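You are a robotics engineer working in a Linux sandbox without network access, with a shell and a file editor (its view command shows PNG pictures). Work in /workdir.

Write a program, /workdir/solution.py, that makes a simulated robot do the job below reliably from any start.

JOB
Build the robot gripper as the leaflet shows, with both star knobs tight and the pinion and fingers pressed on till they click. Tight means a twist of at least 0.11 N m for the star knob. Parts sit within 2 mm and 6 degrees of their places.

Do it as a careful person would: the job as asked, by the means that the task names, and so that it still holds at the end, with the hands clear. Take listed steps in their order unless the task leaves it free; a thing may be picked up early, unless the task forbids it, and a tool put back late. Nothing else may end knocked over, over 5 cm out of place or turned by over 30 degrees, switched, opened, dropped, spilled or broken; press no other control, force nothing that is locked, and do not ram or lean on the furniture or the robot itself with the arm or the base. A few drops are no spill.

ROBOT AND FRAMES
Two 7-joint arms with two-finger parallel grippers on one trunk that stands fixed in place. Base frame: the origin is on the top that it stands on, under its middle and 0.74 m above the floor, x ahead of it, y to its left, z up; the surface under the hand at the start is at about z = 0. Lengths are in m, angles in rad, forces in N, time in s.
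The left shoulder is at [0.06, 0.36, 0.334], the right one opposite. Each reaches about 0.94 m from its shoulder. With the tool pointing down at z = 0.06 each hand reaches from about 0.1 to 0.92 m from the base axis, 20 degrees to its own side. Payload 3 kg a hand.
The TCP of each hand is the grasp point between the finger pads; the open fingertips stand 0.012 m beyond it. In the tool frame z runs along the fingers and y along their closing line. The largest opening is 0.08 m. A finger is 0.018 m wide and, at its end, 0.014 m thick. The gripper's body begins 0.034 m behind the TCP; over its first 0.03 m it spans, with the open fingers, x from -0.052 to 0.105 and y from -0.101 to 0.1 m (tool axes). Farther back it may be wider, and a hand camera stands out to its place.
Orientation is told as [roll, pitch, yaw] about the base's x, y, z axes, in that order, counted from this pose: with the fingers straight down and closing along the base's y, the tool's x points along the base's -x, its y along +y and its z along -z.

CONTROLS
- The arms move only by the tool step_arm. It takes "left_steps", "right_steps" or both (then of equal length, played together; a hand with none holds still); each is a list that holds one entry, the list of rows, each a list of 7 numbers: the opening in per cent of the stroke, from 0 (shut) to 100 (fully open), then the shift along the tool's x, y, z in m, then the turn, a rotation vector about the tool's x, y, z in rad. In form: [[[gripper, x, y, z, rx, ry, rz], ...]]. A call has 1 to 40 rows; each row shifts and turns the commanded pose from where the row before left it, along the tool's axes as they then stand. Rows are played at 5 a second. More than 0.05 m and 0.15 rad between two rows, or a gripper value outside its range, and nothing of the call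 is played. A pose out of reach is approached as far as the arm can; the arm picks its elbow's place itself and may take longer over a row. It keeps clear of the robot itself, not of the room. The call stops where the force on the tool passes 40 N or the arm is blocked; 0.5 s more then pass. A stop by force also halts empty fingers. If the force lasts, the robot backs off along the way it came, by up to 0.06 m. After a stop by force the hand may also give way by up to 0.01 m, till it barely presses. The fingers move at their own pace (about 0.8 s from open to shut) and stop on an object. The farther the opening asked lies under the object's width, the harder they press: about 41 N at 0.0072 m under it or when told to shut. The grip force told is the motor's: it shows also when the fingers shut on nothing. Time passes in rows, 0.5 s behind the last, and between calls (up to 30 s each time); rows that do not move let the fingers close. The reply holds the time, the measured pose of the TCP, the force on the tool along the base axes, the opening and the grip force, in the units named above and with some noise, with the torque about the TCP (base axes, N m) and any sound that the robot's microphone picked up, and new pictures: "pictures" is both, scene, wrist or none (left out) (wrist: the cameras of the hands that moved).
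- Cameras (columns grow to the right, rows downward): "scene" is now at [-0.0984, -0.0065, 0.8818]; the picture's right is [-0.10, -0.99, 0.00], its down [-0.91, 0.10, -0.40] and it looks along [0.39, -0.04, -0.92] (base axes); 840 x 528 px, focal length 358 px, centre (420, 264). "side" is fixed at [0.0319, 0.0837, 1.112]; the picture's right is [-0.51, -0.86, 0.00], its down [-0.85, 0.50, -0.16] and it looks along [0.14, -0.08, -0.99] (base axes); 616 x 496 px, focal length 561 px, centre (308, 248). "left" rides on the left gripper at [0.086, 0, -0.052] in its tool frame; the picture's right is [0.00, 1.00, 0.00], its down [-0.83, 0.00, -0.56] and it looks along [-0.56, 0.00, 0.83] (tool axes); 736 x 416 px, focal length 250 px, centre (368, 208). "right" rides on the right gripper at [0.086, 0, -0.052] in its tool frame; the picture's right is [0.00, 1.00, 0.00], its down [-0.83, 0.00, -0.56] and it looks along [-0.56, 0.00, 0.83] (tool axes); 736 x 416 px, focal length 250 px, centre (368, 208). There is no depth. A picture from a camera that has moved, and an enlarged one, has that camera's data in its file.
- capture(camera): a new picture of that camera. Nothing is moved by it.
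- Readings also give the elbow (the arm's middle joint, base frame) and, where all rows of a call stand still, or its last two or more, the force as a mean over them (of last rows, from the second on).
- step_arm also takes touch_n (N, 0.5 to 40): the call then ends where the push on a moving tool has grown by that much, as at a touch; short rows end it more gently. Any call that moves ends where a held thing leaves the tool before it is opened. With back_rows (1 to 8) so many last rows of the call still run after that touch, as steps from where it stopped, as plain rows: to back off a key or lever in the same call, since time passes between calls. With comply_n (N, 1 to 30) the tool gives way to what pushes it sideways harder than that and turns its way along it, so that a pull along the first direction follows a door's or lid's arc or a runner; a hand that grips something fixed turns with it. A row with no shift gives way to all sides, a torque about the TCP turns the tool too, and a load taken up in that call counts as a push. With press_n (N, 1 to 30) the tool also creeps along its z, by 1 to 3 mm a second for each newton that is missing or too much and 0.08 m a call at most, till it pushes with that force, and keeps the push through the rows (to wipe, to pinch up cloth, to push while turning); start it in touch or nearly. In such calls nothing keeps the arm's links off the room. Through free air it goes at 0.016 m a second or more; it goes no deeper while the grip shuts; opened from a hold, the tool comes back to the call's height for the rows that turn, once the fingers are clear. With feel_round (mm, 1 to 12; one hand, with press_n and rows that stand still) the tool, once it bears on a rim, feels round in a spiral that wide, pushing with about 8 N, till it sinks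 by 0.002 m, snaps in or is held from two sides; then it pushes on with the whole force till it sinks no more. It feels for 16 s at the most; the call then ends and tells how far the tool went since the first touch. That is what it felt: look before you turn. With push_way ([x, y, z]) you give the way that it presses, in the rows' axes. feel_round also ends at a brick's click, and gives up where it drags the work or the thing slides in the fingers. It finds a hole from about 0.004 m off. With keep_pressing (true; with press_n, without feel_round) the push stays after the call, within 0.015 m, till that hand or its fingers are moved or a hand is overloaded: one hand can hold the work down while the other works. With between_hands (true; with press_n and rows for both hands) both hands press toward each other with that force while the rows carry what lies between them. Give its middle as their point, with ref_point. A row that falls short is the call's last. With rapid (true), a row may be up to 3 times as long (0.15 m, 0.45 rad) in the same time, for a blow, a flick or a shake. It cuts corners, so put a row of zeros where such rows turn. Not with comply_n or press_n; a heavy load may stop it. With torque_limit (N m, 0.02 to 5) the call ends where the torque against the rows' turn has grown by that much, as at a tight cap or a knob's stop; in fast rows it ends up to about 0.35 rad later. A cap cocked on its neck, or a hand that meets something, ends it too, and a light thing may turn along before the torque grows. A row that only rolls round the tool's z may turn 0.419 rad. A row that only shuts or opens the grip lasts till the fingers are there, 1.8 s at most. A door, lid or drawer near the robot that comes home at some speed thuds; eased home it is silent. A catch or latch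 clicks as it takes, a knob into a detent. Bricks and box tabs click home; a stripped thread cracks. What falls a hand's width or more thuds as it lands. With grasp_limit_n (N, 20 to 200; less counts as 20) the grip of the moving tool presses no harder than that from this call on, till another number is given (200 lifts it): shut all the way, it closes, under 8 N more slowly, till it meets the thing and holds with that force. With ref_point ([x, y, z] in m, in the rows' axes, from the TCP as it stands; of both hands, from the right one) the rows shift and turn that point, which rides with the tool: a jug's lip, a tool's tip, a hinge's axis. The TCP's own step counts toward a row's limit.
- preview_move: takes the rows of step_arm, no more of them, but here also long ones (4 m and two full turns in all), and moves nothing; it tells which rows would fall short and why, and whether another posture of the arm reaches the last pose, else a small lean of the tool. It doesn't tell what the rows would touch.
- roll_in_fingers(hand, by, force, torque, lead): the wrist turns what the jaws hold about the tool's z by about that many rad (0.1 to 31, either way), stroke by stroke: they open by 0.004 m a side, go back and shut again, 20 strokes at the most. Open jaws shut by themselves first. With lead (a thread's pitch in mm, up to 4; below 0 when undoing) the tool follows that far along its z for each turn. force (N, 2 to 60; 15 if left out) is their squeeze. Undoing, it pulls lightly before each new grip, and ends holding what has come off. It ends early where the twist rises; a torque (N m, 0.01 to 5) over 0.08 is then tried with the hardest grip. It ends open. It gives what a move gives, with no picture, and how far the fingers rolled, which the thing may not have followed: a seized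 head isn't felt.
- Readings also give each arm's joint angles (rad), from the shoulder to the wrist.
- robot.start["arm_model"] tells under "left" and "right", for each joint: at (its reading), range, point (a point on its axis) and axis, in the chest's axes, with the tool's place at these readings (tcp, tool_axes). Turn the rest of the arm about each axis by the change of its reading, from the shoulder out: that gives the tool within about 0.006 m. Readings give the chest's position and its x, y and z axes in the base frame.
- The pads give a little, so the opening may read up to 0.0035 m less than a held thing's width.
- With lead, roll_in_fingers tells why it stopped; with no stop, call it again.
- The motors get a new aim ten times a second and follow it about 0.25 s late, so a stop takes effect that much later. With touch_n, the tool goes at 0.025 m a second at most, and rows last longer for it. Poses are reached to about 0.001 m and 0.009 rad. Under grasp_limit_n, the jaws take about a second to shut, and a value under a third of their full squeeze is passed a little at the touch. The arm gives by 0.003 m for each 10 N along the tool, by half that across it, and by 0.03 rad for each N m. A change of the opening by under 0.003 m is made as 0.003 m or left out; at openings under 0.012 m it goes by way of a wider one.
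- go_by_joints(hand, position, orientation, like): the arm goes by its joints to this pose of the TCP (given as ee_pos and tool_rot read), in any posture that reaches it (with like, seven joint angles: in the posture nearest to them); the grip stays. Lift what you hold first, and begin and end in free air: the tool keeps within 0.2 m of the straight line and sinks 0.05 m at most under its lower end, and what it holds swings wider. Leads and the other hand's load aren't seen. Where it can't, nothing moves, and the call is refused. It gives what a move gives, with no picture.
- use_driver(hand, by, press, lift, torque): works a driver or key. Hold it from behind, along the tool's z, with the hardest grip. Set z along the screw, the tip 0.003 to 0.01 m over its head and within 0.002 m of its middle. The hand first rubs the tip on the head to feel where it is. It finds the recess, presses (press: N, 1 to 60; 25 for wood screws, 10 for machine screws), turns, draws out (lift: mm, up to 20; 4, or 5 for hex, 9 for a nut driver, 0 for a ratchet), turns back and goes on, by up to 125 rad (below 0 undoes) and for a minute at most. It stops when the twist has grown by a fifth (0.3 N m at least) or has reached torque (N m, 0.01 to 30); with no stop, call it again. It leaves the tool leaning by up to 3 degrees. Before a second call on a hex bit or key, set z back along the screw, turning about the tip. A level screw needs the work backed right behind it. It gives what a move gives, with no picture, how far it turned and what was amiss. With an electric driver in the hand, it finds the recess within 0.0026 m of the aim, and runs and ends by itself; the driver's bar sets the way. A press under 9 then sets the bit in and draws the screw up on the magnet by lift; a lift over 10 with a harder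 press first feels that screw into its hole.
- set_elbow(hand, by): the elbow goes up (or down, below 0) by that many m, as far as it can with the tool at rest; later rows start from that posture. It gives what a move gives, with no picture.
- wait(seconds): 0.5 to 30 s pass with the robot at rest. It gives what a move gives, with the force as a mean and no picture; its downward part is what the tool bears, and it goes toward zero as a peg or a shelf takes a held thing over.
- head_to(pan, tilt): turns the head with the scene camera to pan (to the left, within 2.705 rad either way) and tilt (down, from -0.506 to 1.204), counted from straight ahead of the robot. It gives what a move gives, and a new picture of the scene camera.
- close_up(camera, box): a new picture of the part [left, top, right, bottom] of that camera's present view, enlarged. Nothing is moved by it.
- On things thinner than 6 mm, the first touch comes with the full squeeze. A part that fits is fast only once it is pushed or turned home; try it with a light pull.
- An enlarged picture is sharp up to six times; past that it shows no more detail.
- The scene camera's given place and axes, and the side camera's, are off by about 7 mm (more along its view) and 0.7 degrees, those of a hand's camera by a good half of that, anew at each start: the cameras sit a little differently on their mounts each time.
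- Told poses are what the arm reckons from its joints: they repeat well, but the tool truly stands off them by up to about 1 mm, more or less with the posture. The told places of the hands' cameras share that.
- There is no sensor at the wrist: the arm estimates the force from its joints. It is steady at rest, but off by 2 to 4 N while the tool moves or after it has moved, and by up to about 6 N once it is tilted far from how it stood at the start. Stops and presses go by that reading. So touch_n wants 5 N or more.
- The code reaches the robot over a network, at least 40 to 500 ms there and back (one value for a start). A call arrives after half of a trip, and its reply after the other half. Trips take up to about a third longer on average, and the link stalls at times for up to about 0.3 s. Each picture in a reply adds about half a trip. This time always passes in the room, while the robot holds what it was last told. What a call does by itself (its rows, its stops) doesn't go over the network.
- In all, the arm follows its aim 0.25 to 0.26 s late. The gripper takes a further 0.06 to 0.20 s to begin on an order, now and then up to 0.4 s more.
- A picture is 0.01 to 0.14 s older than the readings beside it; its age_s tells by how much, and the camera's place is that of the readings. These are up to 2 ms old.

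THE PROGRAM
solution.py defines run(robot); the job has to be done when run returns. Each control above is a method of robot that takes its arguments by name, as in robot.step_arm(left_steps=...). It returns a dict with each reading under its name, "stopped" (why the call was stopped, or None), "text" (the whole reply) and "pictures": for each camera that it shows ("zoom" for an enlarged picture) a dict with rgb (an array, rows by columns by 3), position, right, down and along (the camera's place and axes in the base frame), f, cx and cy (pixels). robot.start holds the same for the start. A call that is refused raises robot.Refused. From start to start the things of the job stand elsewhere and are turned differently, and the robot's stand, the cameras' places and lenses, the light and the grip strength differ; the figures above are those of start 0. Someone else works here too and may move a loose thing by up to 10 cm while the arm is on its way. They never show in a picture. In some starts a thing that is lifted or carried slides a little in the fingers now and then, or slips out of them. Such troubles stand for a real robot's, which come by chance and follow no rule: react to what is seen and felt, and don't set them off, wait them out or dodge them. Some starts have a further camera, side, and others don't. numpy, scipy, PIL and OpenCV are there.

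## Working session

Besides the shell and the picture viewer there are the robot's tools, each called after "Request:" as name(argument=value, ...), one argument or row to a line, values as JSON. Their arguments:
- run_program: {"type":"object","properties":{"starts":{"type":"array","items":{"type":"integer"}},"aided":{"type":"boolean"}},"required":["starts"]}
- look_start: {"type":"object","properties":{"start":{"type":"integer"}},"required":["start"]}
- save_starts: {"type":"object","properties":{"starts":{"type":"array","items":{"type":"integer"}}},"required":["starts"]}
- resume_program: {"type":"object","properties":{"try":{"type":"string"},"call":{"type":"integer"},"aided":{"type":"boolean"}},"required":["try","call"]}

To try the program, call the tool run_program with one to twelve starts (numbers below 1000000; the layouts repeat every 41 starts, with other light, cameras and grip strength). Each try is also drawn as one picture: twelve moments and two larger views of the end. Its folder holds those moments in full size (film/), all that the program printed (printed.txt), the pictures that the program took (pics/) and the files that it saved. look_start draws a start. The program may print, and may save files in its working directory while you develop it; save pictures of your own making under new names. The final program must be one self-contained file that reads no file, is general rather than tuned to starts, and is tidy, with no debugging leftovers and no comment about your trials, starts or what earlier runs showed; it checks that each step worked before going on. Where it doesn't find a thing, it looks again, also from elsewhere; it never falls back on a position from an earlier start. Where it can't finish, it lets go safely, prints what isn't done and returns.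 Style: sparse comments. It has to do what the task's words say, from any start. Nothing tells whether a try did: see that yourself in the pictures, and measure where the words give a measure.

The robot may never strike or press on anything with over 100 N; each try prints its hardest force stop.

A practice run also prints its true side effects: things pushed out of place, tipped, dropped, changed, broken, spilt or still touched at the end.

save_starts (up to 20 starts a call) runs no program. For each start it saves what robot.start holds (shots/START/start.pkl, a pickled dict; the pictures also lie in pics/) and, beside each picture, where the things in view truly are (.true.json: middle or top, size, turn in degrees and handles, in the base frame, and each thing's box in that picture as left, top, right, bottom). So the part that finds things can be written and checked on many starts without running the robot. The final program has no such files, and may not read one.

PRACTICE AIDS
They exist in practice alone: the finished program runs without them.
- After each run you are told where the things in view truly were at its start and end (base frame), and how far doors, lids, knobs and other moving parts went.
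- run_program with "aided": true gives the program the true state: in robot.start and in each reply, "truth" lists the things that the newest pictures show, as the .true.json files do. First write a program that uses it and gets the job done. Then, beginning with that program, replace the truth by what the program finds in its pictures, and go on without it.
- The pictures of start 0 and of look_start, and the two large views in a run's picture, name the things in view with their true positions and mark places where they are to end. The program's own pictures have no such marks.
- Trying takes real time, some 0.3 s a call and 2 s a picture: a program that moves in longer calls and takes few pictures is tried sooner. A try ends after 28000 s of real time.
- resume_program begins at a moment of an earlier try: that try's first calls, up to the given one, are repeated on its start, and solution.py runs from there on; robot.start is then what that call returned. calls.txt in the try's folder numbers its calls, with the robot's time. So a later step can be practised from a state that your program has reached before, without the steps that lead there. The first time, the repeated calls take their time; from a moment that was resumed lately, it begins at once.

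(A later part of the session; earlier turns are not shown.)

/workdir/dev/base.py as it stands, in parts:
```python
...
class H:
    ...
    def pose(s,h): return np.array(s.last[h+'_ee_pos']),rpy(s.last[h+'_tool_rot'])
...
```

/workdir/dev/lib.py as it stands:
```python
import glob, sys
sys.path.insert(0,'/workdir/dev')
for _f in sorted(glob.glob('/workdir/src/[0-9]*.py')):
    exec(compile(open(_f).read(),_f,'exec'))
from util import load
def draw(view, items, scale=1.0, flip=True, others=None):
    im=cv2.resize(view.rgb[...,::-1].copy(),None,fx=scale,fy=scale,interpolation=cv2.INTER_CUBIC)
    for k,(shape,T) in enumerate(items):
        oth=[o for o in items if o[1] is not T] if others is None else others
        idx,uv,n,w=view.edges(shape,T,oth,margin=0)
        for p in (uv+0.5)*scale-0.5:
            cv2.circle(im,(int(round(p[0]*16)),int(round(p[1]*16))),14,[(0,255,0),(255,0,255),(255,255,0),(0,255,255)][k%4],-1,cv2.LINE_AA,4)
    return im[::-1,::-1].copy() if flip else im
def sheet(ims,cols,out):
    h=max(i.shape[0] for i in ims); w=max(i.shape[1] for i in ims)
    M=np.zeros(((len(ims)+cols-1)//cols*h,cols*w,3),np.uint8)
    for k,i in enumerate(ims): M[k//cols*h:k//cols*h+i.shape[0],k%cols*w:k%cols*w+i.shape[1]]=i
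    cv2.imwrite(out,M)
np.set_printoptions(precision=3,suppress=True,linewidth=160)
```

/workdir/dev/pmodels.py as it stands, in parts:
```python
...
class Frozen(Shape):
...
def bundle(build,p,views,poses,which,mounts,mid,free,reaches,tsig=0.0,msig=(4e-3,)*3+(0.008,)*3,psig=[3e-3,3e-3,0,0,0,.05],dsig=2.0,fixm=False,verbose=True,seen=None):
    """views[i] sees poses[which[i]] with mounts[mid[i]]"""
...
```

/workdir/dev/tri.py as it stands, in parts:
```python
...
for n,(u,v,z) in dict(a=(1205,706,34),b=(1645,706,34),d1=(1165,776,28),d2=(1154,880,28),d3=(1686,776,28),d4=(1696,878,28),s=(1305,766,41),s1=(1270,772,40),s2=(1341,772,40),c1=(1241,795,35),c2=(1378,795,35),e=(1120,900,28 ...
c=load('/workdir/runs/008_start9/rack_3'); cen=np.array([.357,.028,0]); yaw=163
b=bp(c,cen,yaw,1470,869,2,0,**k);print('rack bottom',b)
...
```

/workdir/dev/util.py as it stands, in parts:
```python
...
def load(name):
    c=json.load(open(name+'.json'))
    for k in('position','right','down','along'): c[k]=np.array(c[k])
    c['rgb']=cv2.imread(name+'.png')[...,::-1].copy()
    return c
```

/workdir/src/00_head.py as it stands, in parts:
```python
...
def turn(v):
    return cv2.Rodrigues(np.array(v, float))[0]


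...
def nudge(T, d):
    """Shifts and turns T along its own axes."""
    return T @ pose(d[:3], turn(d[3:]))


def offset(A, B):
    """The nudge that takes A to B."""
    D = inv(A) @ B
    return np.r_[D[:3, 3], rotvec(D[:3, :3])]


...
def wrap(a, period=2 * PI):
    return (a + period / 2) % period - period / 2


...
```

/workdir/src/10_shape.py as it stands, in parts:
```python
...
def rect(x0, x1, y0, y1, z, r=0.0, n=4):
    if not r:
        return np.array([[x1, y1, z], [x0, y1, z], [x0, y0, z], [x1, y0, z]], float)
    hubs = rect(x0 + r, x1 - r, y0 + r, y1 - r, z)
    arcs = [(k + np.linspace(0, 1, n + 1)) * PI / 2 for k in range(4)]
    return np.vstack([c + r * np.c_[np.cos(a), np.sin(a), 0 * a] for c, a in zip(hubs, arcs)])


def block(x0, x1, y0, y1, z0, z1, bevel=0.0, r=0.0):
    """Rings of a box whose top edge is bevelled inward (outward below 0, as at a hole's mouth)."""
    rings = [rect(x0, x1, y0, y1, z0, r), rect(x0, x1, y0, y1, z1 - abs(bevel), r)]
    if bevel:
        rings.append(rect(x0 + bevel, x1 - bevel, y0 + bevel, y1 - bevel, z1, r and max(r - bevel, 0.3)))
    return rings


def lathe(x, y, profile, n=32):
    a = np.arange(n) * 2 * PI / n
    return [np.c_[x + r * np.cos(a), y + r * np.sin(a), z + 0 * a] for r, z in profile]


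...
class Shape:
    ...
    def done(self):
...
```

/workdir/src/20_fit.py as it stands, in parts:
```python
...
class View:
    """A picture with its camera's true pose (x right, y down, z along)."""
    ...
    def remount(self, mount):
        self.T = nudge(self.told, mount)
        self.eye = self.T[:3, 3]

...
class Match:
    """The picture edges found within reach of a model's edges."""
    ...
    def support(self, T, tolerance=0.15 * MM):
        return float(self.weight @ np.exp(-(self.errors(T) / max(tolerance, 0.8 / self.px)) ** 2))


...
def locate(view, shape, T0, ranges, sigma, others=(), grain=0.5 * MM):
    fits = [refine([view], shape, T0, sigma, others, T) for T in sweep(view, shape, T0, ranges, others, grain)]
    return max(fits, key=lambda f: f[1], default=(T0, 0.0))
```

View /workdir/v/a.png

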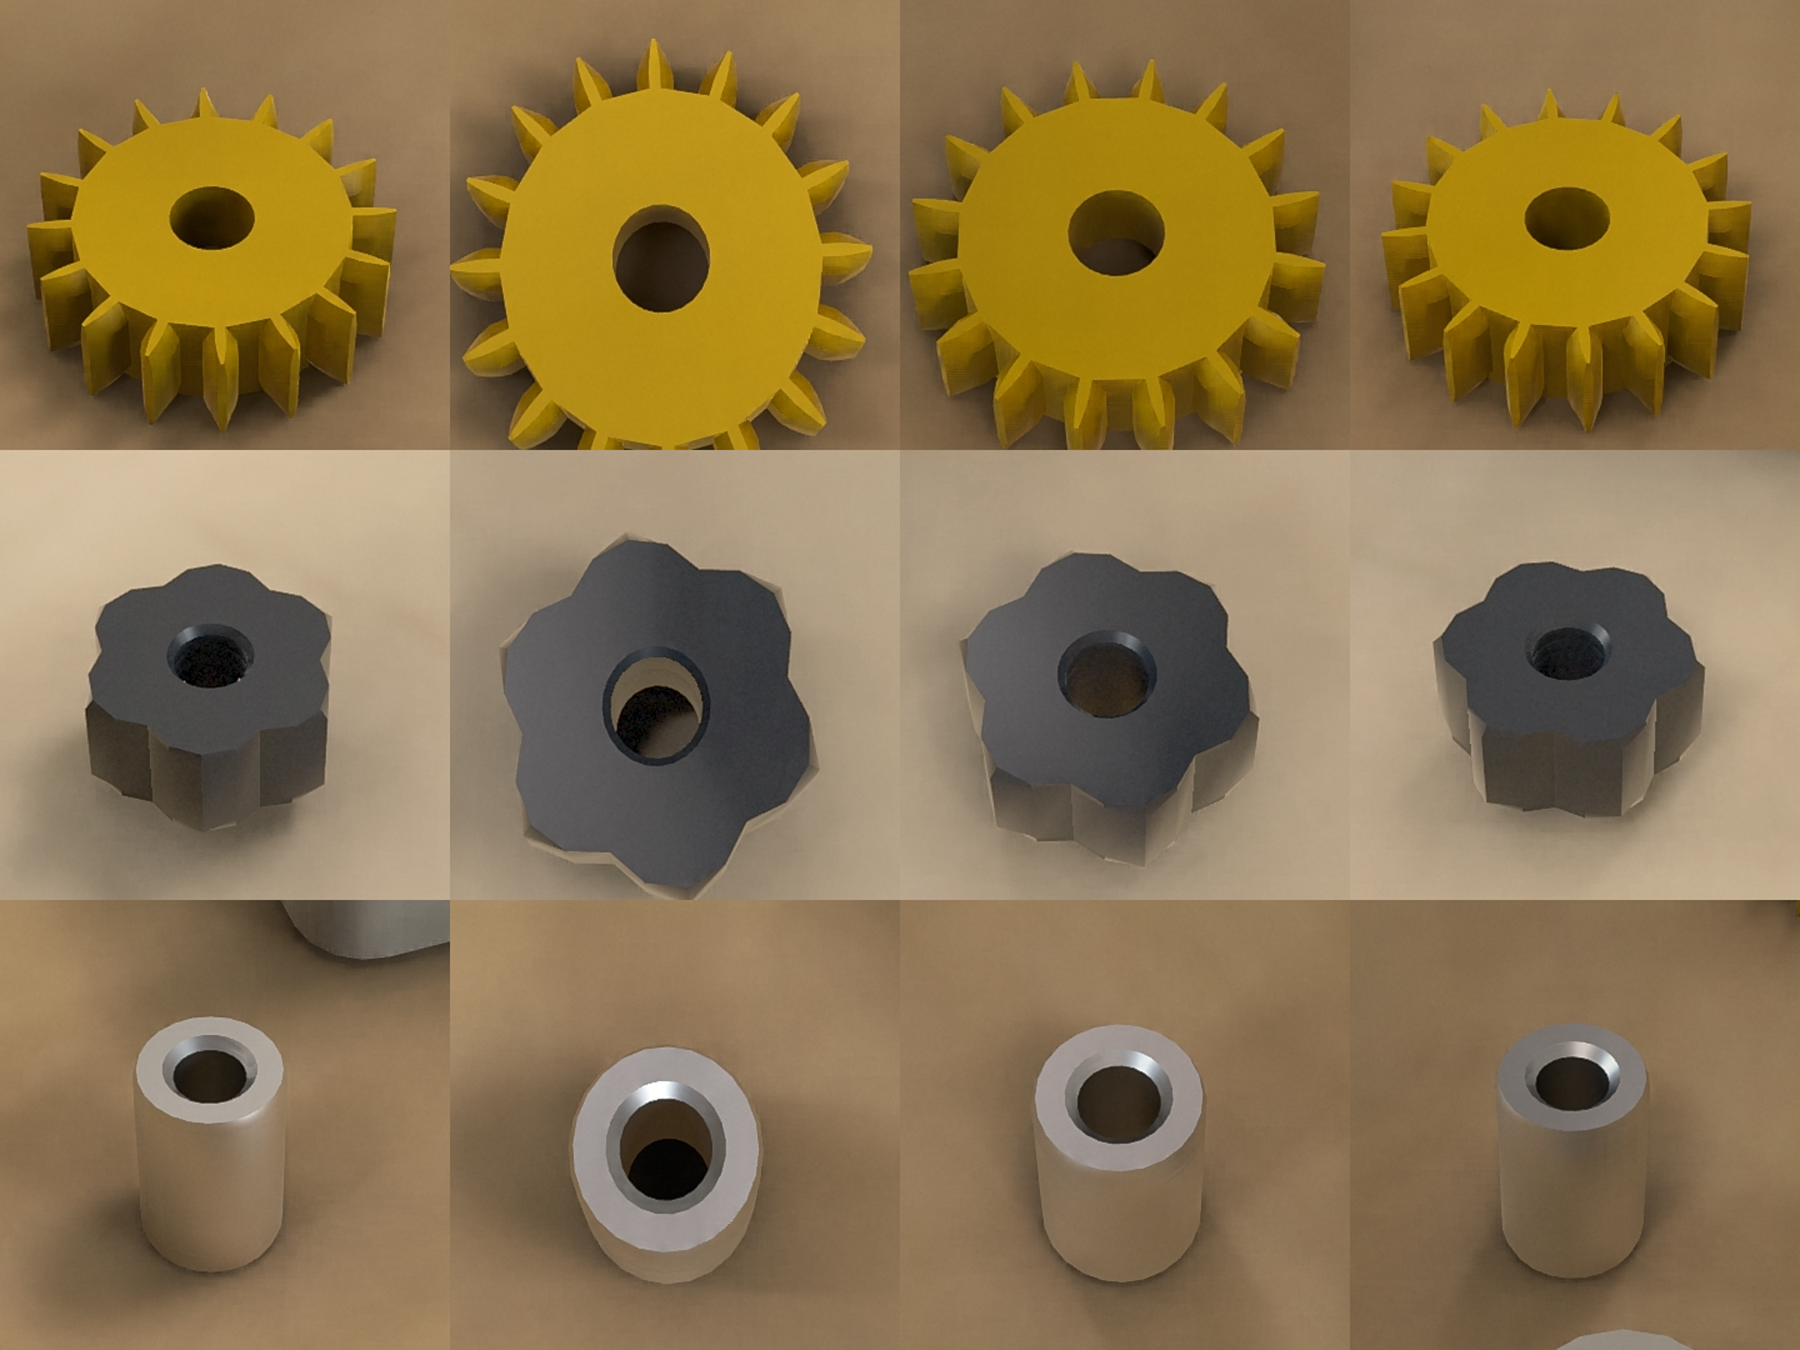

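View /workdir/v/b.png

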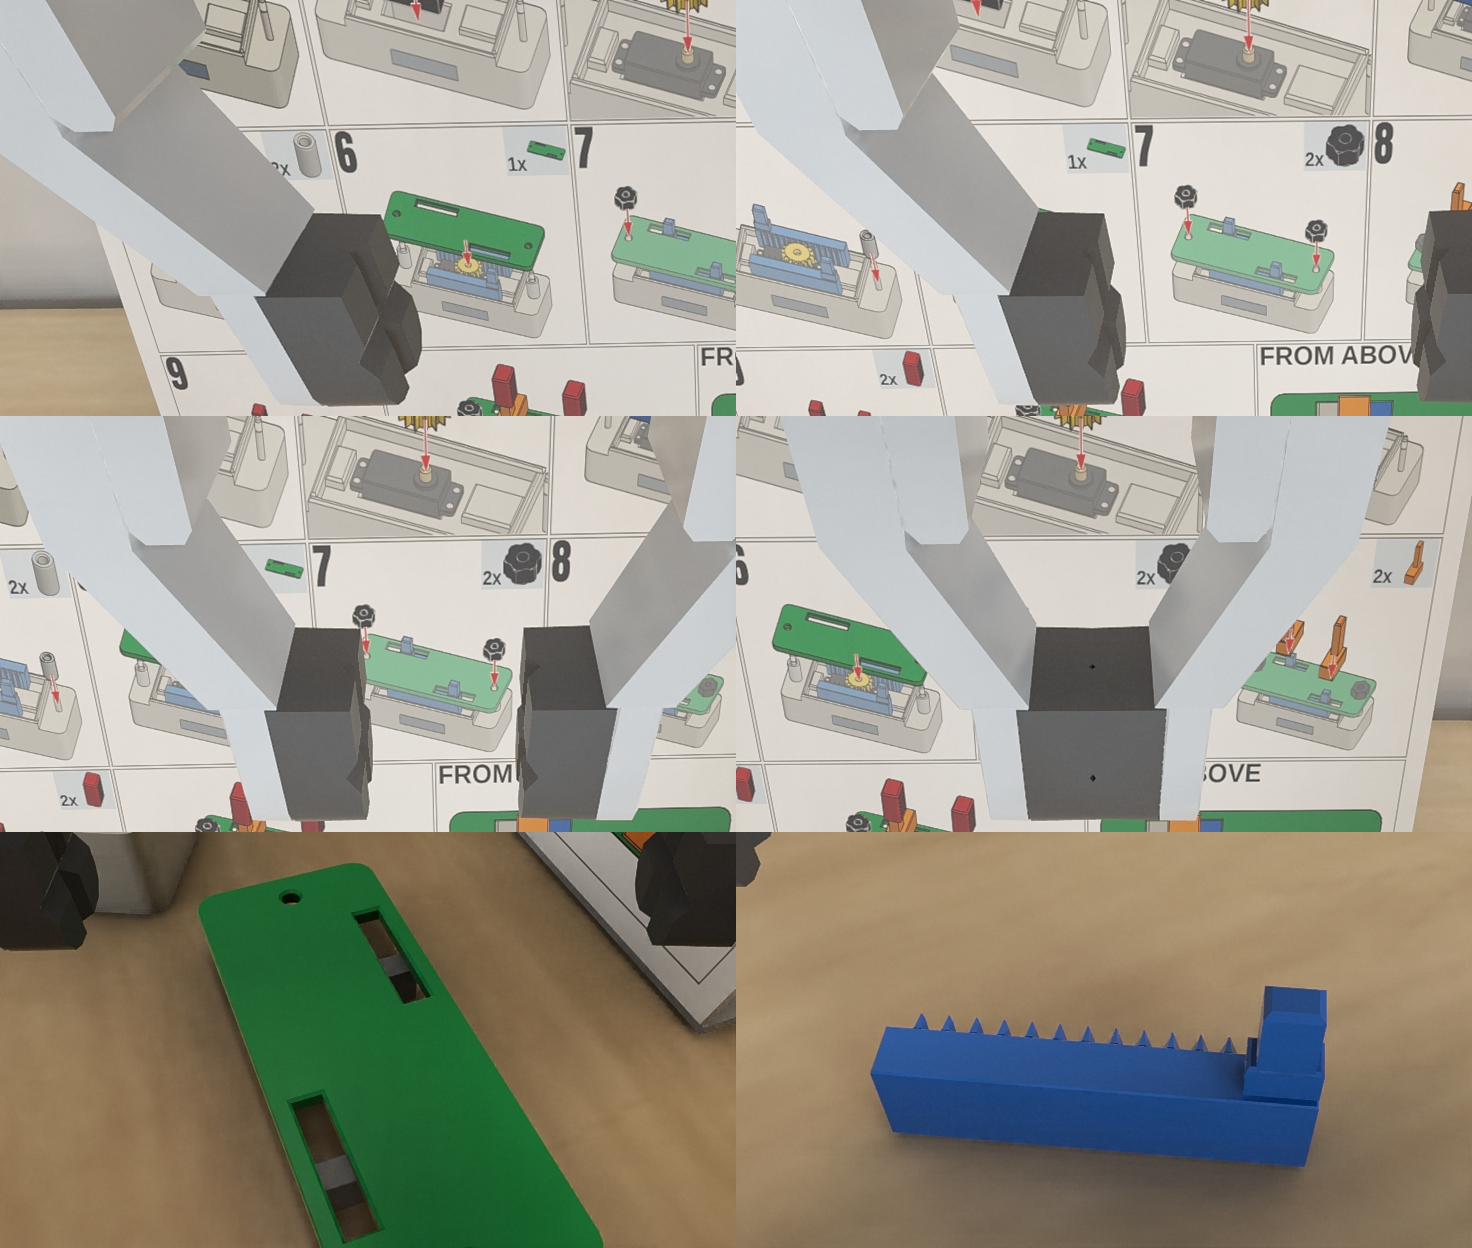

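```bash
cd /workdir/dev; cat >> pmodels.py <<'E'
PB={'deck': 30, 'r': 7, 'px': 20.3, 'py': 10.3, 'pc': -10, 'pb': 1.2, 'floor': 4.0, 'a0': -48.4, 'a1': -38.5, 'ay': 10.3, 'az': 35, 'ab': 1.2, 'b0': 21.9, 'b1': 48.4, 'wy': 24.26, 'wx': 52.0, 'wi': 48.3, 'wz': 37, 'wb': 1.2, 'sx': 64, 'sr': 2.5, 'ez': 37, 'ey': 24.3,'z0':1.3}
def body(p,counts=None):
    s=Frozen(1.5,counts); d=p['deck']
    s.add(block(-74,74,-28,28,p['z0'],d,r=p['r']))
    s.add(block(p['pc']-p['px'],p['pc']+p['px'],-p['py'],p['py'],p['floor'],d,-p['pb']),hole=True)
    s.add(block(p['a0'],p['a1'],-p['ay'],p['ay'],d,p['az'],p['ab']))
    s.add(block(p['b0'],p['b1'],-p['ay'],p['ay'],d,p['az'],p['ab']))
    for k in(0,PI):
        s.add(block(-p['wx'],p['wx'],p['wy'],28,d,p['wz'],p['wb']),frame=at(yaw=k))
        s.add(block(p['wi'],p['wx'],-p['ey'],p['ey'],d,p['ez'],p['wb']),frame=at(yaw=k))
        s.add(lathe(p['sx'],0,[(p['sr'],d),(p['sr'],58.5),(p['sr']-1,60)],16),frame=at(yaw=k),mute=(1,2))
    return s.done()
PS=dict(top=33,bev=0.5,r=1.5,e0=26,e1=28,ey=9,er=2,br=6,bz=34,sr=3,sb=0.8,sx=10,dx=24,dy=5,dr=1.7,z0=0.8,sz=41)
def servo(p,counts=None):
    s=Frozen(1,counts)
    s.add(block(-20,20,-10,10,p['z0'],p['top'],p['bev'],p['r']))
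    s.add(block(-27,27,-p['ey'],p['ey'],p['e0'],p['e1'],r=p['er']))
    s.add(lathe(p['sx'],0,[(p['br'],p['top']),(p['br'],p['bz'])]),mute=(0,))
    s.add(lathe(p['sx'],0,[(p['sr'],p['bz']),(p['sr'],p['sz']-p['sb']),(p['sr']-p['sb'],p['sz'])],24),mute=(0,))
    for x in(-1,1):
        for y in(-1,1): s.add(lathe(x*p['dx'],y*p['dy'],[(p['dr'],p['e1']),(p['dr'],p['e1']+0.05)],16),solid=False,mute=(0,),ribs=False)
    return s.done()
PP=dict(root=10.1,tip=13.5,bore=3.1,w0=0.4,w1=0.15,W0=1.1,Wm=1.15,W1=0.3,h=8,a=2,rm=11.5)
def pinion(p,counts=None):
    s=Frozen(1,counts)
    s.add(lathe(0,0,[(p['root'],0),(p['root'],p['h'])]),mute=(0,),ribs=False)
    s.add(lathe(0,0,[(p['bore'],0),(p['bore'],p['h'])]),hole=True,mute=(0,),ribs=False)
    def ring(a,m,b,z): return np.array([[p['tip'],b,z],[p['rm'],m,z],[p['root'],a,z],[p['root'],-a,z],[p['rm'],-m,z],[p['tip'],-b,z]])
    for k in range(16):
        s.add([ring(p['W0'],p['Wm'],p['W1'],0),ring(p['W0'],p['Wm'],p['W1'],p['h']-p['a']),ring(p['w0'],p['w0'],p['w1'],p['h'])],frame=at(yaw=k*PI/8),mute=(1,))
    return s.done()
PC=dict(r=6,h=18,b=0.4,bore=2.8,cb=0.9,z0=0.4)
def spacer(p,counts=None):
    s=Frozen(1,counts)
    s.add(lathe(0,0,[(p['r'],p['z0']),(p['r'],p['h']-p['b']),(p['r']-p['b'],p['h'])],48),mute=(1,))
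    s.add(lathe(0,0,[(p['bore'],0),(p['bore'],p['h']-p['cb']),(p['bore']+p['cb'],p['h'])]),hole=True,mute=(0,),ribs=False)
    return s.done()
PK=dict(v=8,m=9.2,ma=2.6,pk=9.6,V=8.1,M=9.0,PK=10,h=13,b=1,bore=2.8,cb=0.6,z0=1,Ma=2.6)
def knob(p,counts=None):
    s=Frozen(1,counts)
    def ring(v,m,ma,pk,z):
        a=(np.arange(6)[:,None]*PI/3+np.array([-PI/6,-ma/10,0,ma/10])).ravel(); r=np.tile([v,m,pk,m],6)
        return np.c_[r*np.cos(a),r*np.sin(a),z+0*a]
    s.add([ring(p['V'],p['M'],p['Ma'],p['PK'],p['z0']),ring(p['V'],p['M'],p['Ma'],p['PK'],p['h']-p['b']),ring(p['v'],p['m'],p['ma'],p['pk'],p['h'])],solid=False,mute=(1,))
    s.add(lathe(0,0,[(7.7,0),(7.7,p['h']-0.1)],12),mute=(0,1),ribs=False)
    s.add(lathe(0,0,[(p['bore'],0),(p['bore'],p['h']-p['cb']),(p['bore']+p['cb'],p['h'])]),hole=True,mute=(0,),ribs=False)
    return s.done()
PT=dict(x=7,y=10.3,h=28,b=1.2,r=3,z0=0.3,rx=7.6,ry=7.5,r0=4,r1=23)
def tip(p,counts=None):
    s=Frozen(1,counts)
    s.add(block(-p['x'],p['x'],-p['y'],p['y'],p['z0'],p['h'],p['b'],p['r']))
    return s.done()
PR=dict(y0=-6.5,y1=3.0,h=16.5,z0=0.3,c0=24,c1=36,cy0=-5.6,cy1=2.1,cz=24,p0=25.2,p1=34.8,py0=-5.3,py1=1.8,pz=36,pb=1,t0=-30.6,ty=6.4,tw=1.5,tt=0.3,ta=2,w0=0.5,tz=16.5)
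def rack(p,counts=None):
    s=Frozen(1,counts)
    s.add(block(-36,36,p['y0'],p['y1'],p['z0'],p['h']))
    s.add(block(p['c0'],p['c1'],p['cy0'],p['cy1'],p['h'],p['cz']))
    s.add(block(p['p0'],p['p1'],p['py0'],p['py1'],p['cz'],p['pz'],p['pb']))
    def ring(a,b,z): return np.array([[b,p['ty'],z],[-b,p['ty'],z],[-a,p['y1'],z],[a,p['y1'],z]])
    for k in range(14):
        s.add([ring(p['tw'],p['tt'],p['z0']),ring(p['tw'],p['tt'],p['tz']-p['ta']),ring(p['w0'],0.1,p['tz'])],frame=at(p['t0']+k*1.5*PI),mute=(1,))
    return s.done()
PV=dict(r=7,h=5,hx=64,hr=2.9,hb=0.8,s0=10.4,s1=49,y0=15,y1=22.6,sb=0.8,b=0.5,z0=0.5)
def cover(p,counts=None):
    s=Frozen(1.5,counts)
    s.add(block(-74,74,-28,28,p['z0'],p['h'],p['b'],p['r']))
    for k in(0,PI):
        s.add(lathe(p['hx'],0,[(p['hr'],0),(p['hr'],p['h']-p['hb']),(p['hr']+p['hb'],p['h'])],24),hole=True,ribs=False,frame=at(yaw=k),mute=(0,))
        s.add(block(p['s0'],p['s1'],-p['y1'],-p['y0'],0,p['h'],-p['sb']),hole=True,frame=at(yaw=k),mute=(0,))
    return s.done()
PF=dict(x=8.5,y0=-7.5,y1=26.5,h=16,b=1,bx=4,by=6.5,top=56,tb=1.2,sx=5,sy=3.7,sc=19,sb=1,sd=12)
def finger(p,counts=None):
    s=Frozen(1,counts)
    s.add(block(-p['x'],p['x'],p['y0'],p['y1'],0,p['h'],p['b']))
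    s.add(block(-p['bx'],p['bx'],-p['by'],p['by'],p['h'],p['top'],p['tb']))
    s.add(block(-p['sx'],p['sx'],-p['sy'],p['sy'],-p['sd'],0,-p['sb']),hole=True,frame=pose((0,p['sc']*MM,0),turn((0,PI,0))))
    return s.done()
def measure(name,build,p,vs,T0,M,rng,fixed=(),psig=[3e-3,3e-3,0,0,0,.05],crop=None,sc=1.0,reaches=[.8,.8,.5,.4,.3,.2],**kw):
    S=build(p); seen=[]
    for v in vs:
        v.remount(M)
        T,q=locate(v,S,T0,rng,[.003,.003,.001,.003,.003,rng[5]+1e-3],grain=0.3*MM); seen.append(T)
    T1=nudge(T0,np.median([offset(T0,T) for T in seen],0)*(np.array(psig)>0))
    n=len(vs)
    p,Ts,_,tv=bundle(build,p,vs,[T1],[0]*n,[M],[0]*n,[k for k in p if k not in fixed],reaches,tsig=0.0004,fixm=True,psig=psig,verbose=False,**kw)
    S=build(p)
    print(name,p,offset(T0,Ts[0])*1000,[round(float(m.support(Ts[0])/m.total),2) for m in(Match(v,S,Ts[0],2e-4) for v in vs)])
    ims=[draw(v,[(S,Ts[0])],sc) for v in vs]
    return p,Ts[0],ims
E
cat > t3.py <<'E'
from pmodels import *
import pickle
D='/workdir/runs/010_start0/'
CAM=pose(np.array([86.5,0,-52])*MM,turn([-0.468,-0.468,1.5205]))
raw=[load(D+f'body_{i}') for i in range(7)]
_,Ts,M=pickle.load(open('body.pkl','rb'))
for mode in('ee','told'):
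    vs=[View(c,M[0]) for c in raw]
    if mode=='ee':
        for v,c in zip(vs,raw): v.told=pose(c['ee'],Rotation.from_euler('xyz',c['rot']).as_matrix()@DOWN)@CAM; v.remount(M[0])
    S=body(PB); seen=[locate(v,S,Ts[0],[.003,.003,.003,0,0,0],[.005,.005,.005,.01,.01,.02])[0] for v in vs]
    p,T2,M2,tv=bundle(body,PB,vs,Ts,[0]*7,M,[0]*7,[k for k in PB if k not in('ey','deck')],[.5,.8,.5,.3,.2],tsig=0.0005,seen=seen,verbose=False)
    print(mode,p,M2[0]*1000,tv.std(0)*1000)
pickle.dump((p,T2,M2),open('body2.pkl','wb'))
M=M2[0]; R=np.radians
V=lambda n:[View(load(D+f'{n}_{i}')) for i in range(4)]
rng=[.002,.002,0,0,0,.03]
out=[]
for n,b,p,T,r,fx in[('servo',servo,PS,at(271,49,0,R(151)),rng,()),('pinion',pinion,PP,at(403,47,0,R(137)),[.002,.002,0,0,0,.2],('h',)),('spacer',spacer,PC,at(390,-9,0),[.002,.002,0,0,0,0],()),('knob',knob,PK,at(270,-11,0,R(101)),[.002,.002,0,0,0,.53],()),('tip',tip,PT,at(280,-85,0,R(-166)),rng,('rx','ry','r0','r1')),('rack',rack,PR,at(246,230,0,R(-123)),rng,('y0',)),('cover',cover,PV,at(425,-285,12,R(-90)),rng,())]:
    p,T,ims=measure(n,b,p,V(n),T,M,r,fx)
    out+=[ims[0],ims[2]] if n not in('pinion','spacer','knob','tip') else [np.hstack([ims[0][:,184:552],ims[2][:,184:552]])]
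sheet(out,2,'/workdir/v/a.png')
E
python3 t3.py
```

```text
ee {'deck': 30, 'r': 7.06, 'px': 20.31, 'py': 10.33, 'pc': -9.99, 'pb': 1.23, 'floor': 3.61, 'a0': -48.45, 'a1': -38.89, 'ay': 10.34, 'az': 35.01, 'ab': 1.22, 'b0': 21.91, 'b1': 48.43, 'wy': 24.26, 'wx': 52.0, 'wi': 48.28, 'wz': 37.03, 'wb': 1.22, 'sx': 63.92, 'sr': 2.47, 'ez': 36.99, 'ey': 24.3, 'z0': 1.34} [-1.544  3.459  1.658  2.053  7.667  1.574] [0.104 0.237 0.151 1.068 0.351 0.614]
told {'deck': 30, 'r': 7.05, 'px': 20.31, 'py': 10.33, 'pc': -9.99, 'pb': 1.23, 'floor': 3.59, 'a0': -48.45, 'a1': -38.89, 'ay': 10.34, 'az': 35.01, 'ab': 1.22, 'b0': 21.91, 'b1': 48.43, 'wy': 24.26, 'wx': 52.0, 'wi': 48.28, 'wz': 37.03, 'wb': 1.22, 'sx': 63.92, 'sr': 2.47, 'ez': 36.99, 'ey': 24.3, 'z0': 1.33} [-1.65   3.387  1.678  1.659  7.895  0.846] [0.065 0.134 0.136 1.736 0.716 0.607]
servo {'top': 33.07, 'bev': 0.0, 'r': 1.56, 'e0': 26.02, 'e1': 27.9, 'ey': 9.0, 'er': 2.24, 'br': 6.09, 'bz': 33.82, 'sr': 2.98, 'sb': 0.86, 'sx': 9.98, 'dx': 24.08, 'dy': 5.01, 'dr': 1.92, 'z0': 0.68, 'sz': 40.79} [ 0.308 -0.068  0.     0.     0.    -0.206] [0.79, 0.88, 0.76, 0.75]
pinion {'root': 10.1, 'tip': 13.28, 'bore': 3.06, 'w0': 0.39, 'w1': 0.15, 'W0': 1.19, 'Wm': 1.14, 'W1': 0.35, 'h': 8, 'a': 1.62, 'rm': 11.65} [ 0.439 -0.195  0.     0.     0.     9.359] [0.83, 0.88, 0.82, 0.81]
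spacer {'r': 6.0, 'h': 17.98, 'b': 0.3, 'bore': 2.85, 'cb': 0.84, 'z0': 0.49} [-0.194  0.359  0.     0.     0.    -5.24 ] [0.88, 0.97, 0.9, 0.85]
knob {'v': 8.3, 'm': 9.43, 'ma': 2.57, 'pk': 9.82, 'V': 8.46, 'M': 9.62, 'PK': 10.49, 'h': 13.08, 'b': 0.59, 'bore': 2.8, 'cb': 0.57, 'z0': 1.09, 'Ma': 1.12} [  0.471   0.487   0.      0.      0.    528.098] [0.58, 0.82, 0.66, 0.64]
tip {'x': 6.89, 'y': 10.32, 'h': 27.92, 'b': 1.43, 'r': 2.59, 'z0': -0.02, 'rx': 7.6, 'ry': 7.5, 'r0': 4, 'r1': 23} [ 0.239 -0.775  0.     0.     0.    10.009] [0.59, 0.48, 0.62, 0.6]
rack {'y0': -6.5, 'y1': 3.68, 'h': 16.91, 'z0': 0.46, 'c0': 23.99, 'c1': 35.82, 'cy0': -5.95, 'cy1': 2.81, 'cz': 23.72, 'p0': 25.48, 'p1': 34.52, 'py0': -4.92, 'py1': 2.12, 'pz': 35.72, 'pb': 1.12, 't0': -30.64, 'ty': 6.83, 'tw': 1.89, 'tt': 0.44, 'ta': 1.69, 'w0': 0.66, 'tz': 17.28} [-0.26  -0.722  0.     0.     0.     2.1  ] [0.76, 0.63, 0.7, 0.67]
cover {'r': 6.9, 'h': 4.31, 'hx': 64.24, 'hr': 2.8, 'hb': 0.89, 's0': 10.53, 's1': 49.72, 'y0': 15.14, 'y1': 23.02, 'sb': 0.84, 'b': 0.08, 'z0': -0.61} [-0.506  0.413  0.     0.     0.     2.599] [0.67, 0.82, 0.8, 0.75]
```

View /workdir/v/a.png

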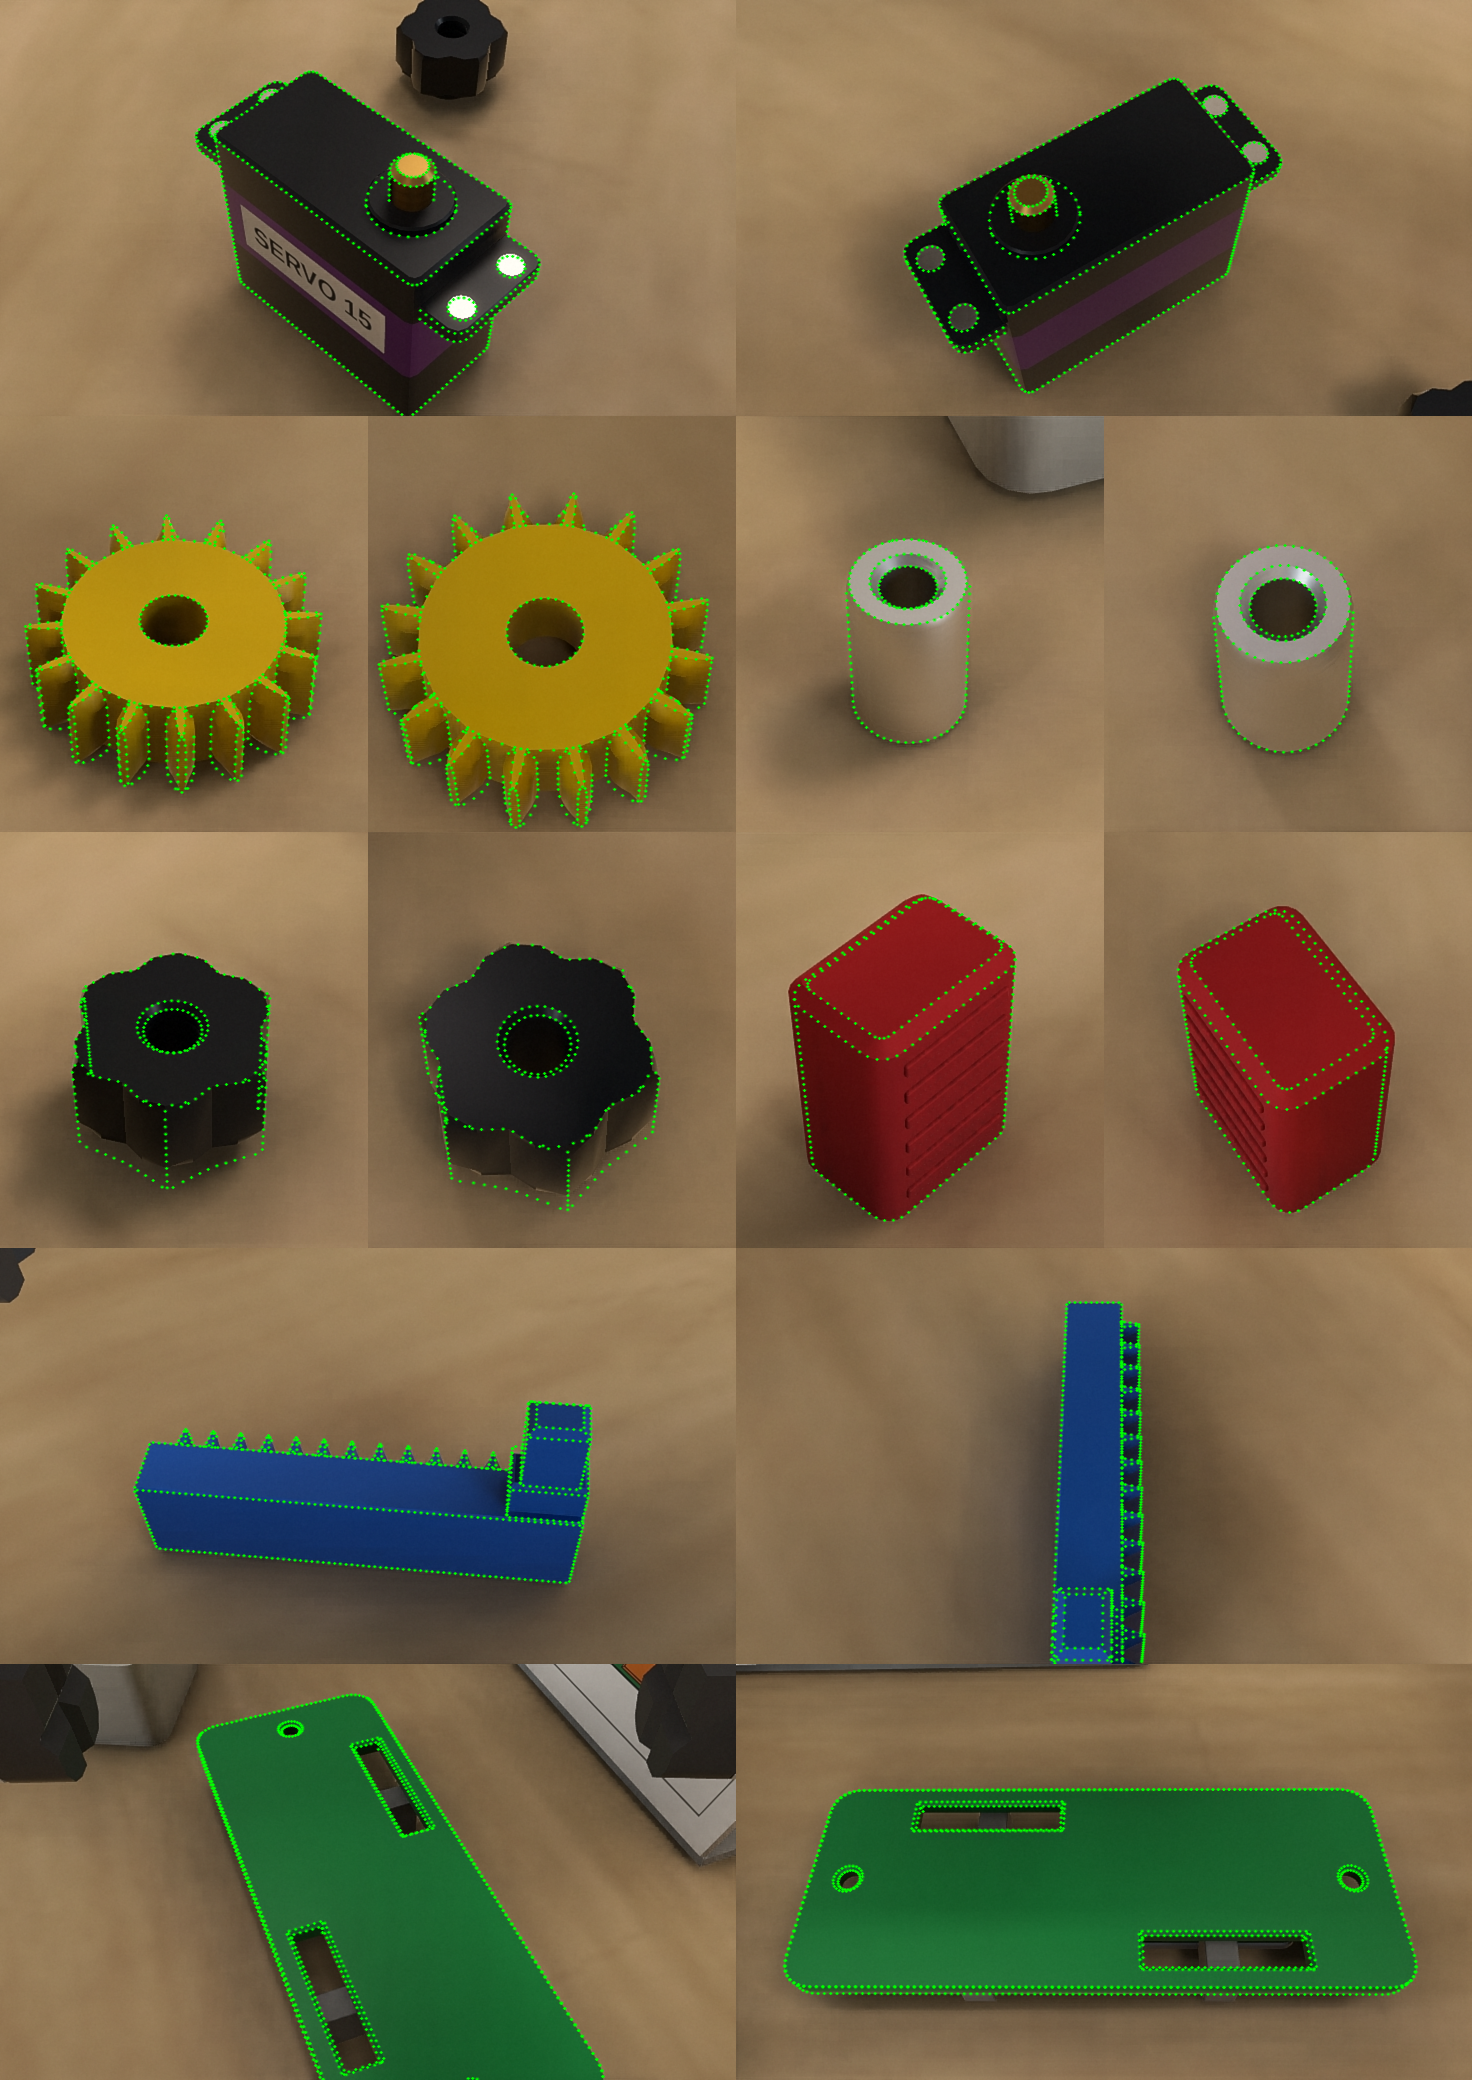

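```bash
cd /workdir/dev; cat >> pmodels.py <<'E'
PK=dict(v=8.3,m=9.43,ma=2.57,pk=9.82,V=8.3,M=9.5,PK=10.3,h=13,b=0.6,bore=2.8,cb=0.6,z0=3.5,Ma=2.0)
PT=dict(x=7,y=10.4,h=28,b=1.2,bh=1.2,r=3,z0=0.3,r2=1.8)
def tip(p,counts=None):
    s=Frozen(1,counts); x,y,b=p['x'],p['y'],p['b']
    s.add([rect(-x,x,-y,y,p['z0'],p['r']),rect(-x,x,-y,y,p['h']-p['bh'],p['r']),rect(b-x,x-b,b-y,y-b,p['h'],p['r2'])])
    return s.done()
PR=dict(y0=-5,y1=5.1,h=17,z0=0.4,c0=24,c1=36,cy0=-3.7,cy1=3.7,cz=24,p0=25.5,p1=34.5,py0=-3.5,py1=3.5,pz=36,pb=1.1,t0=-30.63,ty=8.35,tw=1.8,tt=0.4,ta=1.7,w0=0.65,tz=17)
PV=dict(r=7,h=5,hx=64,hr=2.8,hb=0.8,s0=10.5,s1=49.5,y0=15.1,y1=22.9,sb=0.8,b=0.5,z0=0.2)
E
cat > t4.py <<'E'
from pmodels import *
import pickle
D='/workdir/runs/010_start0/'
_,Ts,M=pickle.load(open('body2.pkl','rb')); M=M[0]; R=np.radians
V=lambda n:[View(load(D+f'{n}_{i}')) for i in range(4)]
rng=[.002,.002,0,0,0,.03]
out=[]
def measure(name,build,p,vs,T0,M,rng,fixed=(),psig=[3e-3,3e-3,0,0,0,.05],sc=1.0,fixm=True,tsig=0.0005):
    n=len(vs)
    for rep in range(2):
        S=build(p); seen=[]
        for v in vs:
            v.remount(M)
            T,q=locate(v,S,T0,rng,[.003,.003,.002,.003,.003,rng[5]+1e-3],grain=0.3*MM); seen.append(T)
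        T1=nudge(T0,np.median([offset(T0,T) for T in seen],0)*(np.array(psig)>0))
        p,Ts,Mm,tv=bundle(build,p,vs,[T1],[0]*n,[M],[0]*n,[k for k in p if k not in fixed],[.6,.6,.4,.3,.2],tsig=tsig,fixm=fixm,psig=psig,verbose=False,seen=seen)
        T0=Ts[0]; M=Mm[0]
    S=build(p)
    print(name,p,Ts[0][:3,3]*1000,M*1000,[round(float(m.support(Ts[0])/m.total),2) for m in(Match(v,S,Ts[0],2e-4) for v in vs)])
    return p,Ts[0],[draw(v,[(S,Ts[0])],sc) for v in vs]
if __name__=='__main__':
  for n,b,p,T,r,fx in[('knob',knob,PK,at(270.4,-11.4,0,R(131)),[.002,.002,0,0,0,.1],('h',)),('tip',tip,PT,at(280,-85,0,R(-166)),rng,('h',)),('rack',rack,PR,at(246,230,0,R(-123))@at(0,-2),rng,('y0','pz')),('cover',cover,PV,at(425,-285,12,R(-90)),[.002,.002,.001,0,0,.01],('h','hx'))]:
    p,T,ims=measure(n,b,p,V(n),T,M,r,fx,sc=1.3)
    out+=[ims[1],ims[3]] if n not in('pinion','spacer','knob','tip') else [np.hstack([ims[0][:,239:717],ims[2][:,239:717]])]
  sheet(out,2,'/workdir/v/a.png')
E
python3 t4.py
cat > t5.py <<'E'
from t4 import *
D='/workdir/runs/008_start9/'
vs=[View(load(D+f'finger_{i}')) for i in range(7)]
# blade direction from the pictures
best=None
S=finger(PF)
for sgn in(1,-1):
  for a in np.arange(0,2*PI,0.1):
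    Rm=rz(a)@turn((0,sgn*R(97),0)); T=pose(R=Rm); T[:3,3]=np.array([.35,-.086,.007])-Rm@S.middle
    T[2,3]-=put(T,S.corners)[:,2].min()
    if abs(wrap(a+(sgn<0)*PI+1.1))>0.4: continue
    T2,q=locate(vs[1],S,T,[0.0,.007,.007,.05,0,0],[.001,.006,.006,.1,.02,.02],grain=0.7*MM)
    if best is None or q>best[0]: best=(q,sgn,a,T2,T)
print(best[:3])
T0=best[4]
seen=[];ms=[]
T0=pose(T0[:3,3],best[3][:3,:3])
for v in vs:
    T,q=locate(v,S,T0,[.003,.007,.007,0.02,0,0],[.005,.006,.006,.1,.02,.02],grain=0.5*MM); seen.append(T); ms.append(offset(v.told,T0@inv(T)@v.T)); print(q,ms[-1]*1000)
p,Ts,M,tv=bundle(finger,PF,vs,[T0],[0]*7,[np.median(ms,0)],[0]*7,[k for k in PF if k not in('y1','top','sd')],[.8,.8,.5,.4,.3,.2],tsig=0.0003,psig=[.003,.003,.003,.05,.05,.05],seen=seen)
print(p,Ts[0],M[0]*1000,np.degrees(np.arccos(Ts[0][2,2])),put(Ts[0],finger(p).corners)[:,2].min())
S=finger(p)
sheet([draw(v,[(S,Ts[0])],1.3) for v in [vs[0],vs[1],vs[3],vs[5]]],2,'/workdir/v/b.png')
E
python3 t5.py
```

```text
knob {'v': 8.3, 'm': 9.43, 'ma': 2.58, 'pk': 9.83, 'V': 8.48, 'M': 9.23, 'PK': 10.49, 'h': 13, 'b': 0.63, 'bore': 2.8, 'cb': 0.57, 'z0': 4.24, 'Ma': 3.15} [269.451 -10.613   0.   ] [-1.65   3.387  1.678  1.659  7.895  0.846] [0.68, 0.83, 0.75, 0.71]
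tip {'x': 7.33, 'y': 10.3, 'h': 28, 'b': 1.41, 'bh': 1.49, 'r': 2.58, 'z0': 0.01, 'r2': 1.2} [280.031 -84.208   0.   ] [-1.65   3.387  1.678  1.659  7.895  0.846] [0.85, 0.71, 0.82, 0.85]
rack {'y0': -5, 'y1': 5.19, 'h': 17.18, 'z0': 0.75, 'c0': 23.98, 'c1': 35.93, 'cy0': -3.22, 'cy1': 3.62, 'cz': 23.9, 'p0': 25.48, 'p1': 34.51, 'py0': -3.42, 'py1': 3.61, 'pz': 36, 'pb': 1.11, 't0': -30.65, 'ty': 8.31, 'tw': 1.9, 'tt': 0.44, 'ta': 1.58, 'w0': 0.66, 'tz': 17.55} [244.286 231.427   0.   ] [-1.65   3.387  1.678  1.659  7.895  0.846] [0.78, 0.64, 0.71, 0.67]
cover {'r': 6.91, 'h': 5, 'hx': 64, 'hr': 2.84, 'hb': 0.81, 's0': 10.52, 's1': 49.7, 'y0': 15.15, 'y1': 23.02, 'sb': 0.84, 'b': 0.07, 'z0': 0.07} [ 425.543 -284.531   12.   ] [-1.65   3.387  1.678  1.659  7.895  0.846] [0.67, 0.8, 0.8, 0.75]
(np.float64(0.4810090166443972), 1, np.float64(5.1000000000000005))
0.49935638751952277 [ 4.613 -1.5   -2.606 14.258 13.119  7.017]
0.48713055873009525 [ 6.954 -2.295 -4.701  1.149  0.204 -0.025]
0.5973230346796199 [ 4.979 -3.069 -2.099 -4.879 15.966  3.551]
0.6509295817563062 [ 5.175 -3.252 -2.528 -8.777  9.13  -2.726]
0.5916555328678691 [ 7.154 -2.264 -2.013 -1.943 -8.123 -9.295]
0.5165353987784167 [  7.338  -1.45   -1.81    6.427 -11.357 -12.774]
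0.4822170750028698 [  5.244  -1.871  -4.379   8.754   0.791 -11.156]
0.8 med 0.072 [0.605 0.546 0.632 0.641 0.631 0.555 0.439]
0.8 med 0.047 [0.784 0.729 0.738 0.753 0.757 0.627 0.695]
0.5 med 0.036 [0.784 0.738 0.765 0.81  0.849 0.779 0.841]
0.4 med 0.034 [0.788 0.74  0.756 0.808 0.852 0.786 0.84 ]
0.3 med 0.032 [0.795 0.742 0.759 0.807 0.851 0.792 0.843]
0.2 med 0.031 [0.791 0.741 0.764 0.806 0.852 0.791 0.849]
{'x': 8.47, 'y0': -8.02, 'y1': 26.5, 'h': 16.06, 'b': 0.81, 'bx': 3.98, 'by': 7.05, 'top': 56, 'tb': 1.42, 'sx': 4.61, 'sy': 3.63, 'sc': 19.01, 'sb': 1.04, 'sd': 12} [[-0.05   0.911  0.409  0.33 ]
 [ 0.102  0.412 -0.905 -0.064]
 [-0.994 -0.003 -0.114  0.01 ]
 [ 0.     0.     0.     1.   ]] [ 5.749 -2.635 -3.669  3.016  3.89  -0.629] 96.53178103969903 -0.00017250959616148948
```

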